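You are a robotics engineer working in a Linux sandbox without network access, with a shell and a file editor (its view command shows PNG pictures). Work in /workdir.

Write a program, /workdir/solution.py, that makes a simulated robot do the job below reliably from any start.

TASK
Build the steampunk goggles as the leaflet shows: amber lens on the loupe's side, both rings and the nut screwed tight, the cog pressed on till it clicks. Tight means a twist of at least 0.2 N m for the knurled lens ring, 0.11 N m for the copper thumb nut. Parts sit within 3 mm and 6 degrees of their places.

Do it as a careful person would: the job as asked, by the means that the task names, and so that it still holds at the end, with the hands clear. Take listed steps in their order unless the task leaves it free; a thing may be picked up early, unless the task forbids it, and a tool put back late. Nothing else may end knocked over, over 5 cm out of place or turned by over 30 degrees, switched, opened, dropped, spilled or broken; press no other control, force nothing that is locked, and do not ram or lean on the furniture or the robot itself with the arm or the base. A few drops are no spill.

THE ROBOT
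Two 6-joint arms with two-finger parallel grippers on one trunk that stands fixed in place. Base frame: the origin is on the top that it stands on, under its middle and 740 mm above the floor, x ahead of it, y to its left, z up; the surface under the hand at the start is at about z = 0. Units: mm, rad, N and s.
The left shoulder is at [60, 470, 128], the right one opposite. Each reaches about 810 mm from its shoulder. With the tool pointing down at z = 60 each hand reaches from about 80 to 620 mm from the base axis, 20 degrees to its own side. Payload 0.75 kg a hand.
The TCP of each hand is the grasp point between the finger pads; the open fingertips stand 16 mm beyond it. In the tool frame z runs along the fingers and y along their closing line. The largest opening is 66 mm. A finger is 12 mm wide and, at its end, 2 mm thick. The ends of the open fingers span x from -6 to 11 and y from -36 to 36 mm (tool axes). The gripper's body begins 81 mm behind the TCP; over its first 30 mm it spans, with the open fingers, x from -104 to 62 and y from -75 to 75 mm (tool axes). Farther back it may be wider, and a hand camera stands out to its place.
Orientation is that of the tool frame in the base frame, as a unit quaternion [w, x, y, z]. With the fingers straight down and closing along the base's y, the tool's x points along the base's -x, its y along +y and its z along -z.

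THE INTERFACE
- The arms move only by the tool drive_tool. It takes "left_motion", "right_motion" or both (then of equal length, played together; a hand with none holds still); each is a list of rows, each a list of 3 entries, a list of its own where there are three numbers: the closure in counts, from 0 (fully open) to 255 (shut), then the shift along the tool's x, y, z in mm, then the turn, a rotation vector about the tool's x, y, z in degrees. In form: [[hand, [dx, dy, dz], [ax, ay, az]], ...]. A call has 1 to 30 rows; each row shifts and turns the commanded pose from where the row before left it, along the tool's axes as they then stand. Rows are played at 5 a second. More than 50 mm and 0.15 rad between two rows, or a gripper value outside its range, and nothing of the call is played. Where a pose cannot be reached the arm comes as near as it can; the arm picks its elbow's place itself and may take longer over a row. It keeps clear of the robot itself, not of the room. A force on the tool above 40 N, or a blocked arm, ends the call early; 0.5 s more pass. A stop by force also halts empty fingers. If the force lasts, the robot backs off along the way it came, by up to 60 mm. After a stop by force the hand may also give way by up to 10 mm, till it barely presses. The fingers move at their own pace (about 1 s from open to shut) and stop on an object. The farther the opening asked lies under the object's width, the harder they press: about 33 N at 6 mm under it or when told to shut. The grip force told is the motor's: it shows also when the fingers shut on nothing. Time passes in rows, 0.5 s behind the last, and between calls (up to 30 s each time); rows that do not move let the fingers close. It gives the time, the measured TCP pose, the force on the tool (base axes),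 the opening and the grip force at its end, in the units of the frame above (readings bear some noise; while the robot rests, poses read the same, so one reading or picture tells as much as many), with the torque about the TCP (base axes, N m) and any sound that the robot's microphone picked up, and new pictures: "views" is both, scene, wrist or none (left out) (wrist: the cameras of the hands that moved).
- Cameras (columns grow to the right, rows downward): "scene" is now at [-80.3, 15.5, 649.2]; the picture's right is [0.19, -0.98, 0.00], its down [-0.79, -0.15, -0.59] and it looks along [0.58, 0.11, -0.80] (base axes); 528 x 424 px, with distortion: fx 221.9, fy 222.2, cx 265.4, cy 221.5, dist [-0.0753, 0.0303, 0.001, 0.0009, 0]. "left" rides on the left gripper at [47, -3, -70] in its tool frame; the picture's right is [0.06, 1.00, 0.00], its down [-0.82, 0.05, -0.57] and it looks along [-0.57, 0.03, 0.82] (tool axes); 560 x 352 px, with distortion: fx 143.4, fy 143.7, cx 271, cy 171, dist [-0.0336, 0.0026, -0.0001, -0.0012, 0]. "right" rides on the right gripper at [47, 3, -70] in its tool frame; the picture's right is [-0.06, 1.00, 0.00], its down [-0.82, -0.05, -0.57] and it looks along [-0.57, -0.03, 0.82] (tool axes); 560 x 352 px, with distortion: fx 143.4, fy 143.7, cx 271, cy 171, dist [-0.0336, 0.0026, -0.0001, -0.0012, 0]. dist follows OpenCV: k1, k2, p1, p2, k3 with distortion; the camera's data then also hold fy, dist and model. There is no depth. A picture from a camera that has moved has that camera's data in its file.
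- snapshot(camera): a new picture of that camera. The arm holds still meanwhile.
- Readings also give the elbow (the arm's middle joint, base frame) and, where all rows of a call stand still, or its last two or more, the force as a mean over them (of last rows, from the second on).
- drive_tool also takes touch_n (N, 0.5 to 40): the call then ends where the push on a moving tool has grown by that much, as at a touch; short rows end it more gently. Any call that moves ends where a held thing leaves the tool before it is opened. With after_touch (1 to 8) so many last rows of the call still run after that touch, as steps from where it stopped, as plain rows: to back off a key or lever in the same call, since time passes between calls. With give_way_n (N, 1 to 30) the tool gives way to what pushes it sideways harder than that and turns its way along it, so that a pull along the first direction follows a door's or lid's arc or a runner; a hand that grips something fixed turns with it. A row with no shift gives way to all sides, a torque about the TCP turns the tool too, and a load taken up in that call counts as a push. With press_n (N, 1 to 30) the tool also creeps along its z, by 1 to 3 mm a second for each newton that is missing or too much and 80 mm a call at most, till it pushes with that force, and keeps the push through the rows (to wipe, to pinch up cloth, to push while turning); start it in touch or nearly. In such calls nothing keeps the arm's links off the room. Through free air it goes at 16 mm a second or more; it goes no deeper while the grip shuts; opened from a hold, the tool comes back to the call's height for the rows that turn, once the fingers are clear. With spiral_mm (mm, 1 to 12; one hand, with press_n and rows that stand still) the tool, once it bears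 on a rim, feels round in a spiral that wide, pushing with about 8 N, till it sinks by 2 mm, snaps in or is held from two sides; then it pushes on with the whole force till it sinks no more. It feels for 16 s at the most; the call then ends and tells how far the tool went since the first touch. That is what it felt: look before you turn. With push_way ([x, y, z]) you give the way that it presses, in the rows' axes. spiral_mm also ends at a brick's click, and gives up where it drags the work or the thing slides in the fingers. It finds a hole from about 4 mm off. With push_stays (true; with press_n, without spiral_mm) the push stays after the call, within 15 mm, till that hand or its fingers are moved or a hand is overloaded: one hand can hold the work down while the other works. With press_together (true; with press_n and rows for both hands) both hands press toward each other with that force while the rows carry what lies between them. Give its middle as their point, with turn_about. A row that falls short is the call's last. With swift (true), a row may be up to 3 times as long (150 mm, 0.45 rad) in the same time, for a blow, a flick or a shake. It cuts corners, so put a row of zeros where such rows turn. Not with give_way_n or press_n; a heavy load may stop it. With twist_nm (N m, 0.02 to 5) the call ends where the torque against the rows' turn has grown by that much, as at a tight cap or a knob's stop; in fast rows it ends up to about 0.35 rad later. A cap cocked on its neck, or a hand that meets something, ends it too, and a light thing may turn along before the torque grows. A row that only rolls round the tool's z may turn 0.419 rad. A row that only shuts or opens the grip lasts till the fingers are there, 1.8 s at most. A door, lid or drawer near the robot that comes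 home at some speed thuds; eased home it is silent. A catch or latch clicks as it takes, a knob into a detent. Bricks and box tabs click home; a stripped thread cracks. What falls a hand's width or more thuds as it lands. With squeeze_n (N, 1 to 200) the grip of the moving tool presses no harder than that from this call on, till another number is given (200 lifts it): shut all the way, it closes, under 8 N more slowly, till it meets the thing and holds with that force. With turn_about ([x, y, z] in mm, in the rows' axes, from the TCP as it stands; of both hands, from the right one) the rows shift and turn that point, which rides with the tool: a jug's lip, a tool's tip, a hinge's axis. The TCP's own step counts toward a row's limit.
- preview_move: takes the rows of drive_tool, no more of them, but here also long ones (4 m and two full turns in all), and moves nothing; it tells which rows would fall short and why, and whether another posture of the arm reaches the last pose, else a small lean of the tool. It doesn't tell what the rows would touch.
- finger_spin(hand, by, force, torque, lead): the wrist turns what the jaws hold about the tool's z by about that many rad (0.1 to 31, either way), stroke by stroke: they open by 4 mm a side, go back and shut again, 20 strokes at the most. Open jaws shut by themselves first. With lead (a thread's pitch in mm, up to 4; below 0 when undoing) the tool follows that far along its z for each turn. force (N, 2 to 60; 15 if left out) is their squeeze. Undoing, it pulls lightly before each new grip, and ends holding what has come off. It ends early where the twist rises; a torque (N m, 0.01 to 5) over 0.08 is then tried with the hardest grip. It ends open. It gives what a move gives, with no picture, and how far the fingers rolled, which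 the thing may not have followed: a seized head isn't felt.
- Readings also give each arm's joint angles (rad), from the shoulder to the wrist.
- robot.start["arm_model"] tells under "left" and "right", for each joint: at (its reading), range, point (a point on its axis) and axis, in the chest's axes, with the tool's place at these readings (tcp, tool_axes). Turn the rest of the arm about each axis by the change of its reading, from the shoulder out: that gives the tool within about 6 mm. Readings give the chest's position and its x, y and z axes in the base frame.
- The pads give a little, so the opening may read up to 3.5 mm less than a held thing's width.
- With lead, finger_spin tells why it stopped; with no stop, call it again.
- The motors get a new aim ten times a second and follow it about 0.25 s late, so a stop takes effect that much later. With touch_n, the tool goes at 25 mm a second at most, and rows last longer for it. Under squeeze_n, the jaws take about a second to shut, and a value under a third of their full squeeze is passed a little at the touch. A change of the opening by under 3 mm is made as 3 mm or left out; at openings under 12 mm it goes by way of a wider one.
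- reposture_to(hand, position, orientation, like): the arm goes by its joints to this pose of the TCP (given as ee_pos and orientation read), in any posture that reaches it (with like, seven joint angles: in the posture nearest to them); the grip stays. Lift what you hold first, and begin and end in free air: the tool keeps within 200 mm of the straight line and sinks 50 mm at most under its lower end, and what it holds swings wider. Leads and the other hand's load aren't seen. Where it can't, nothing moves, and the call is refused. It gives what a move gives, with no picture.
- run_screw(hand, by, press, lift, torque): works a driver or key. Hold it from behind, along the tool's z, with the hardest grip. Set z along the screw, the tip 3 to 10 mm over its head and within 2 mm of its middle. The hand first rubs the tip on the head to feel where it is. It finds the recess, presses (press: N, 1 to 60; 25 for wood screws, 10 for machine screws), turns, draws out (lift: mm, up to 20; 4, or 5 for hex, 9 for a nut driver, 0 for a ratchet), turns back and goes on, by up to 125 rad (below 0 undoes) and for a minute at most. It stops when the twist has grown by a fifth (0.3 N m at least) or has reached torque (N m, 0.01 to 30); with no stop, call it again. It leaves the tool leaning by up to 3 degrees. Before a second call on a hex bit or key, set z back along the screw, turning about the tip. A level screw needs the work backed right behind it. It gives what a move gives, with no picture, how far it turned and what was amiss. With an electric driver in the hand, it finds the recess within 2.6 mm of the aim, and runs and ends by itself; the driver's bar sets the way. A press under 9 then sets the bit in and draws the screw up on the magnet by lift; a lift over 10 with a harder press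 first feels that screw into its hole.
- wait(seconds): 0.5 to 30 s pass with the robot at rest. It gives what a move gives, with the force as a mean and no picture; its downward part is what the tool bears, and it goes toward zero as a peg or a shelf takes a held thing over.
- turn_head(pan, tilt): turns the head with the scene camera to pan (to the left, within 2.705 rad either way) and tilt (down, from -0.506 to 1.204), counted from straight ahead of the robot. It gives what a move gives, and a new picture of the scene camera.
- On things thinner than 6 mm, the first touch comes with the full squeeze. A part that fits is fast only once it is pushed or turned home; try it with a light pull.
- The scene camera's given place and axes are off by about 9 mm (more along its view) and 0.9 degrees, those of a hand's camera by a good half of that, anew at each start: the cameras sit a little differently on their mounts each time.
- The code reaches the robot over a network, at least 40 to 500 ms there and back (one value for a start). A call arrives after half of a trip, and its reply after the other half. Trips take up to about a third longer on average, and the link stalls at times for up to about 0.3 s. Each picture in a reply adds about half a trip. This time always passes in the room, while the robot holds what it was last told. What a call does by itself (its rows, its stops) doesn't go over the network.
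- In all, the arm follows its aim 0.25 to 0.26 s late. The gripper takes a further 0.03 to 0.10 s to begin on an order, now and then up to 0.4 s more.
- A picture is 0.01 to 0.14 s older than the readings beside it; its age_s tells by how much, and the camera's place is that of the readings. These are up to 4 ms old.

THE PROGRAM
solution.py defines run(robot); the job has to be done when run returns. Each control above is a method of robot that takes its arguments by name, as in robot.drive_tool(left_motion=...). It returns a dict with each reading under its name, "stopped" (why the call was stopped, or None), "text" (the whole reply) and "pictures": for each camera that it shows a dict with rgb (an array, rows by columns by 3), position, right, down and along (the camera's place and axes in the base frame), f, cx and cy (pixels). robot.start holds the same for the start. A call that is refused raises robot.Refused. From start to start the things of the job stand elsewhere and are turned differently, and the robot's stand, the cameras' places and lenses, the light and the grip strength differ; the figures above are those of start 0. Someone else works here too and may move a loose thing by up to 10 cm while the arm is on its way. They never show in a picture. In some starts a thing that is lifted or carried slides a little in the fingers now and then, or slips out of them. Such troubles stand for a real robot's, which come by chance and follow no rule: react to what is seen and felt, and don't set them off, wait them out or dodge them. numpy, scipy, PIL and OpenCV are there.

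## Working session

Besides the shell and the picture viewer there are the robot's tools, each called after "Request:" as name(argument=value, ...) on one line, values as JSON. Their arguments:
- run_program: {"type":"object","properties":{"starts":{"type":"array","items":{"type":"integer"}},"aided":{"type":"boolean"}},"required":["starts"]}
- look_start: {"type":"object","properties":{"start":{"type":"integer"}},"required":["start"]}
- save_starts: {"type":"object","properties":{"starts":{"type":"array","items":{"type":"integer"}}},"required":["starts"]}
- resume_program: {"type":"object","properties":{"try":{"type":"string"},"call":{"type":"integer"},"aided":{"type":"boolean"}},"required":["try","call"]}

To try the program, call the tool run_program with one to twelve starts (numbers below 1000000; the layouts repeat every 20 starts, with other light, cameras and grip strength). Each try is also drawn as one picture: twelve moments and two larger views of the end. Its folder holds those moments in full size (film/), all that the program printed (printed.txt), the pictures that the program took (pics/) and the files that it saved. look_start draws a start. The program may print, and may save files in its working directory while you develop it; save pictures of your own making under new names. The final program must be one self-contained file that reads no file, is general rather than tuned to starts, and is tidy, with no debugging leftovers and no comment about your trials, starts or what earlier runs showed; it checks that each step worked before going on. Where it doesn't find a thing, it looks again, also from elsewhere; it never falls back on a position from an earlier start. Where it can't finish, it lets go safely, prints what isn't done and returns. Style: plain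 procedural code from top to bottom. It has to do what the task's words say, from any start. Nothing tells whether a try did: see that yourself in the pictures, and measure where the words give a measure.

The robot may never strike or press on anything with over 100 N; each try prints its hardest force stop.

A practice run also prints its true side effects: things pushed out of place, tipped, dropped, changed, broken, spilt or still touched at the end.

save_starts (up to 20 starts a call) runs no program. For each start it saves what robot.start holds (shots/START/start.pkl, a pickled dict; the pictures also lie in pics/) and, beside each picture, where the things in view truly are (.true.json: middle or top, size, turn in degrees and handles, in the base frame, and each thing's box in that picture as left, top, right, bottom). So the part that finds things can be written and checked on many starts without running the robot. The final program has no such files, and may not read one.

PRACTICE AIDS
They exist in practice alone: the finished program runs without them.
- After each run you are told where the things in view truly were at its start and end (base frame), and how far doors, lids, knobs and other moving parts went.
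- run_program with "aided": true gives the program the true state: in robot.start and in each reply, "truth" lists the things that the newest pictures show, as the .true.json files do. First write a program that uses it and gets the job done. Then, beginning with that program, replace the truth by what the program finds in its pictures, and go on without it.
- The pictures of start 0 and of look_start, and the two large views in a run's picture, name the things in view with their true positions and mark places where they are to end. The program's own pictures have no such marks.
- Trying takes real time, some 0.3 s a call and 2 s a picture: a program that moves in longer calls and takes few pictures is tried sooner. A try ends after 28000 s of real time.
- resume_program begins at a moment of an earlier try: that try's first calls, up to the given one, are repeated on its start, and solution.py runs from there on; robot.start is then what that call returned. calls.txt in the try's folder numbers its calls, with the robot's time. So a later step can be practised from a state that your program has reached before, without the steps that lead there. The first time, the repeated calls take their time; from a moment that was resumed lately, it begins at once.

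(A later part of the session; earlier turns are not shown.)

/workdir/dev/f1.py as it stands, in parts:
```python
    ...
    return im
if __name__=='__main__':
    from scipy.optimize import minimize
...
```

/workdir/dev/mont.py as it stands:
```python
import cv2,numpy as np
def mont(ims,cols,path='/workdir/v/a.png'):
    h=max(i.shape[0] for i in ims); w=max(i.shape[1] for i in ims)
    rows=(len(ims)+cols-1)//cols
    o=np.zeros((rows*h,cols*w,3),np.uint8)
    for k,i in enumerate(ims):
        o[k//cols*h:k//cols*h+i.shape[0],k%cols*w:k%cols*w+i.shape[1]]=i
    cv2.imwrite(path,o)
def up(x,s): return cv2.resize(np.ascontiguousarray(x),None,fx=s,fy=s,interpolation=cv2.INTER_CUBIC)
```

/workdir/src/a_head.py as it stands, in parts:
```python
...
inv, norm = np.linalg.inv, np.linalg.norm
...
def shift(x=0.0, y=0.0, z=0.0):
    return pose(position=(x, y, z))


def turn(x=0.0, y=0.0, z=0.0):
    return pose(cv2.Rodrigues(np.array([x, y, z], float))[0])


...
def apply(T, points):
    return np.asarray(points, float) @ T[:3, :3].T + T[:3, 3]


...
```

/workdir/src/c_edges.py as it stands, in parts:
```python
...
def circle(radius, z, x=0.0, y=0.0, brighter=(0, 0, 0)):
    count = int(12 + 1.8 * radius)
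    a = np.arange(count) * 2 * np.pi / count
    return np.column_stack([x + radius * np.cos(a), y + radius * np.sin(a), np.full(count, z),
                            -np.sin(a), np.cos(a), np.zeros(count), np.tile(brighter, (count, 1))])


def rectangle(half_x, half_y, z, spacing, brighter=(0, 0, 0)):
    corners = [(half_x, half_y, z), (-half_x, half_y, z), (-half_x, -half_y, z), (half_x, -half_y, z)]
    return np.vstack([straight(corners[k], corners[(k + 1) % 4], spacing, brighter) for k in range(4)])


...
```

View /workdir/v/a.png

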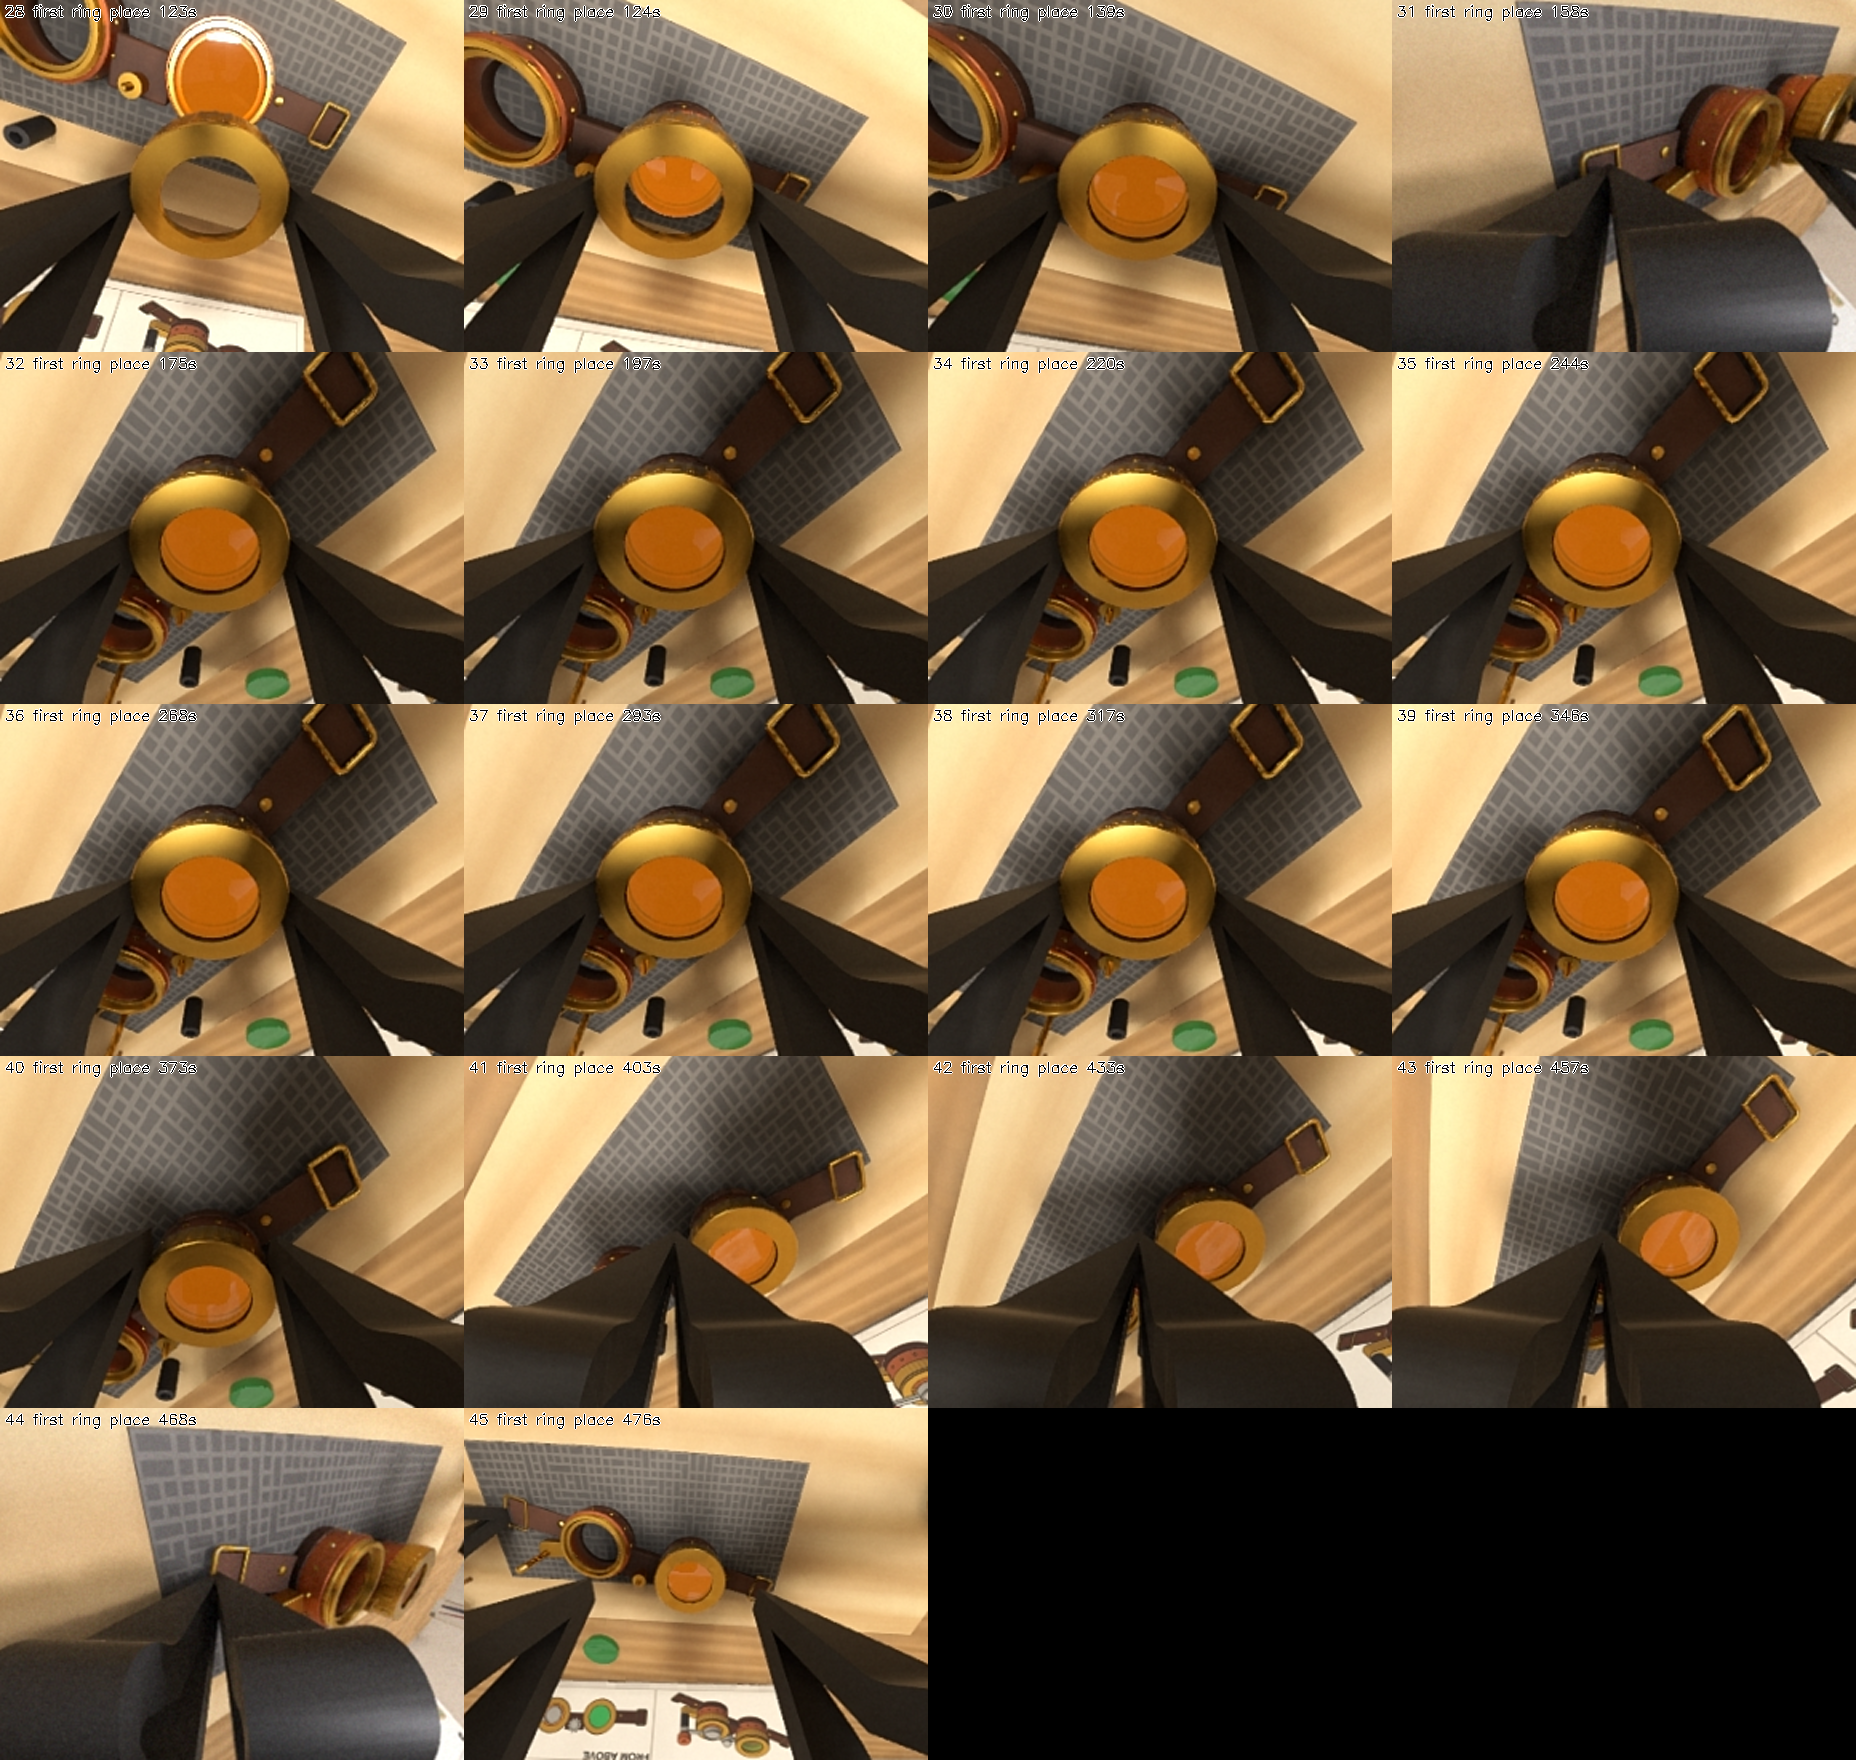

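```bash
cd /workdir; cat > dev/map.py <<'EOF'
exec(open('/workdir/dev/load.py').read())
def truth(n):
    things={}
    for f in sorted(glob.glob(f'/workdir/shots/{n}/pics/*.true.json')):
        for t in json.load(open(f))['things']: things[(t['name'],tuple(t['centre']))]=t
    return list(things.values())
if __name__=='__main__':
  ims=[]
  col={'amber':(0,140,255),'green':(0,180,0),'knurl':(0,200,220),'black':(0,0,0),'swing':(200,100,0),'coppe':(60,60,200),'silve':(150,150,150)}
  for n in range(20):
    im=np.full((290,480,3),255,np.uint8); px=lambda p:(int(240-p[1]/2),int(285-p[0]/2))
    for s in (1,-1): cv2.circle(im,px((60,470*s)),280,(220,220,220),1)
    cv2.circle(im,px((0,0)),85,(200,200,255),1)
    for t in truth(n):
        c=np.array(t['centre']); T=shift(*c)@turn(z=np.radians(t['yaw']))
        box=lambda:cv2.polylines(im,[np.array([px(apply(T,[a*t['size'][0]/2,b*t['size'][1]/2,0])) for a,b in((1,1),(1,-1),(-1,-1),(-1,1))])],True,col.get(t['name'][:5],(90,90,90)),1)
        if 'brush' in t['name'] or 'twine' in t['name']: continue
        if t['name'][:5] in col and 'swing' not in t['name']: cv2.circle(im,px(c),int(t['size'][0]/4)+1,col[t['name'][:5]],-1)
        else: box()
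        if 'frame' in t['name']: cv2.circle(im,px(apply(T@turn(z=np.pi/2),[22,-82,0])),3,(0,0,255),-1)
        if 'board' in t['name']:
            for p in((70,-180),(70,-240),(0,-190)): cv2.circle(im,px(apply(T@turn(z=np.pi/2),[*p,0])),2,(255,0,255),-1)
        if t['tilt']>2: cv2.putText(im,str(t['tilt']),px(c+[0,-15,0]),0,.4,(0,0,255))
    cv2.putText(im,str(n),(3,20),0,.7,(0,0,0),2); cv2.rectangle(im,(0,0),(479,289),(0,0,0)); ims.append(im)
  mont(ims,4)
EOF
python3 dev/map.py
```

```text
(no output)
```

View /workdir/v/a.png

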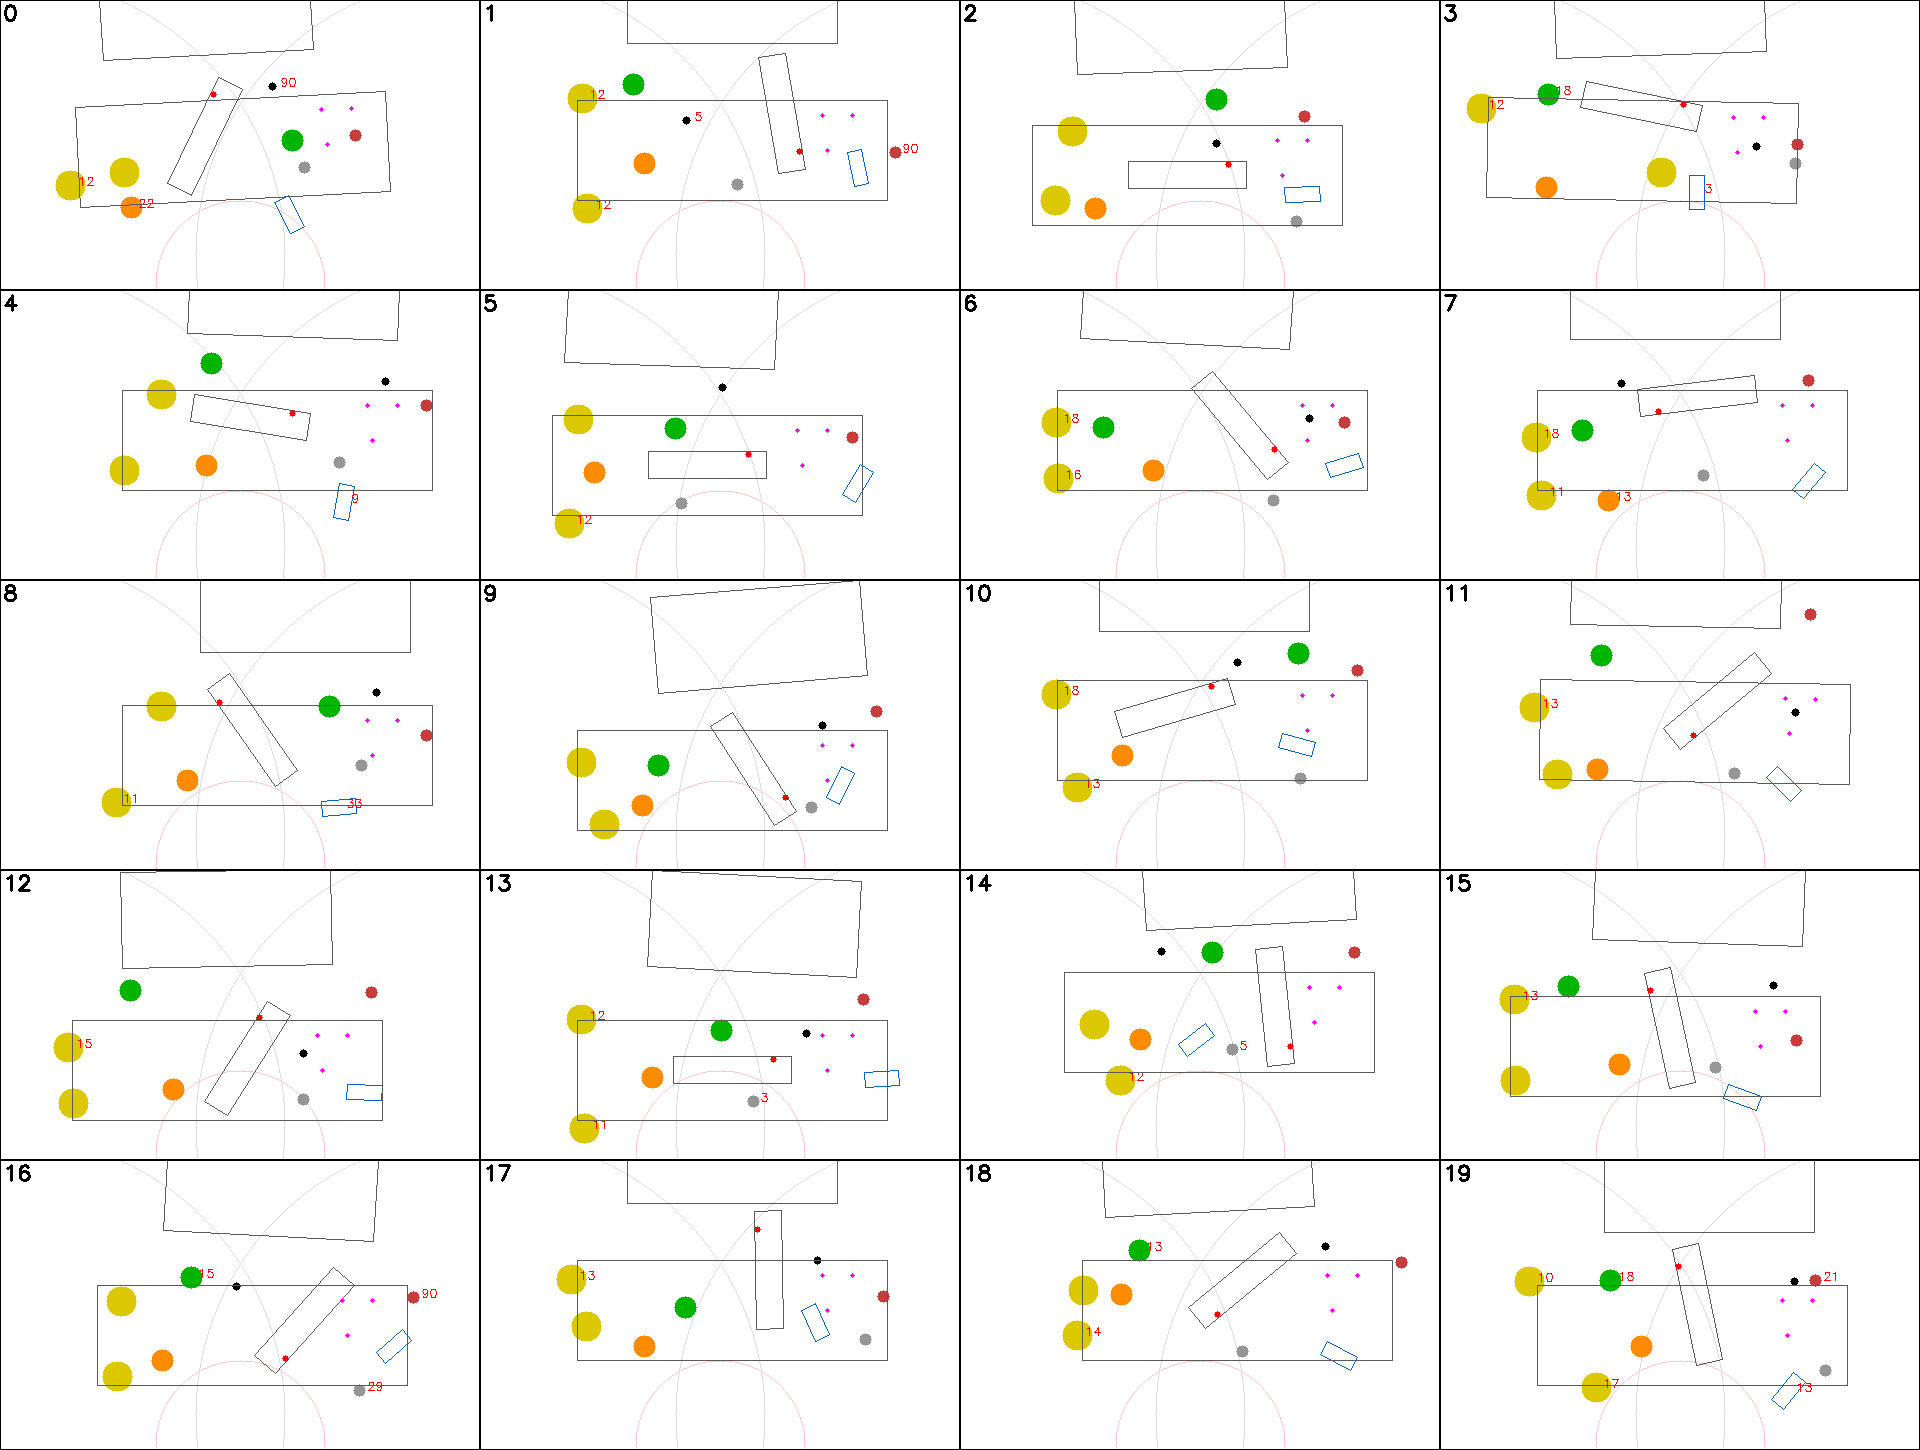

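```bash
cd /workdir; cat > /tmp/l.py <<'EOF'
exec(open('/workdir/dev/map.py').read().split("if __name__")[0])
for n in range(20):
    tr=truth(n); g=lambda k:[t for t in tr if k in t['name']][0]
    b=g('board'); l=g('leaflet'); f=g('frame')
    B=shift(*b['centre'][:2])@turn(z=np.radians(b['yaw']+90))
    print(n,apply(inv(B),l['centre']).round(),l['yaw']-b['yaw'],l['size'],'frame',f['foot_top_z'],f['tilt'],f['yaw'])
EOF
python3 /tmp/l.py; python3 - <<'EOF'
import sys; sys.path.insert(0,'/workdir/dev')
import os; os.chdir('/workdir')
from mont import *
import pickle
d=pickle.load(open('runs/015_start22/log.pkl','rb'))
ims=[up(d['log'][i]['picture']['rgb'][:352,:528,::-1],1.5) for i in (0,2,4,8)]
mont(ims,2)
EOF
```

```text
0 [287.  39. 133.] 0.0 [420.0, 193.0, 265.0] frame [10.0, 65.0] 0 -26.0
1 [310.   0. 133.] 0.0 [420.0, 193.0, 265.0] frame [7.0, 67.0] 1 -170.0
2 [304.  13. 133.] 2.0 [420.0, 193.0, 265.0] frame [10.0, 65.0] 0 -90.0
3 [289. -30. 133.] 3.0 [420.0, 193.0, 265.0] frame [8.0, 65.0] 1 -102.0
4 [302. -33. 133.] -2.0 [420.0, 193.0, 265.0] frame [10.0, 65.0] 0 -99.0
5 [294.  72. 133.] -2.0 [420.0, 193.0, 265.0] frame [10.0, 65.0] 0 -90.0
6 [289.  50. 133.] -3.0 [420.0, 193.0, 265.0] frame [10.0, 65.0] 0 -140.0
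7 [298.  35. 133.] 0.0 [420.0, 193.0, 265.0] frame [9.0, 64.0] 0 97.0
8 [301. -55. 133.] 0.0 [420.0, 193.0, 265.0] frame [8.0, 66.0] 1 35.0
9 [287. -53. 133.] 5.0 [420.0, 193.0, 265.0] frame [10.0, 65.0] 0 -147.0
10 [294.  17. 133.] 0.0 [420.0, 193.0, 265.0] frame [10.0, 65.0] 0 -74.0
11 [307.  42. 133.] 0.0 [420.0, 193.0, 265.0] frame [8.0, 66.0] 1 130.0
12 [303.   2. 133.] 1.0 [420.0, 193.0, 265.0] frame [10.0, 65.0] 0 -32.0
13 [292. -44. 133.] -3.0 [420.0, 193.0, 265.0] frame [10.0, 65.0] 0 -90.0
14 [291. -59. 133.] 3.0 [420.0, 193.0, 265.0] frame [10.0, 65.0] 0 -174.0
15 [304. -67. 133.] -2.0 [420.0, 193.0, 265.0] frame [10.0, 65.0] 0 12.0
16 [295. -37. 133.] -3.0 [420.0, 193.0, 265.0] frame [10.0, 65.0] 0 138.0
17 [310.   0. 133.] 0.0 [420.0, 193.0, 265.0] frame [7.0, 67.0] 1 1.0
18 [293.  60. 133.] 3.0 [420.0, 193.0, 265.0] frame [9.0, 66.0] 1 129.0
19 [301. -33. 133.] 0.0 [420.0, 193.0, 265.0] frame [7.0, 67.0] 1 12.0
```

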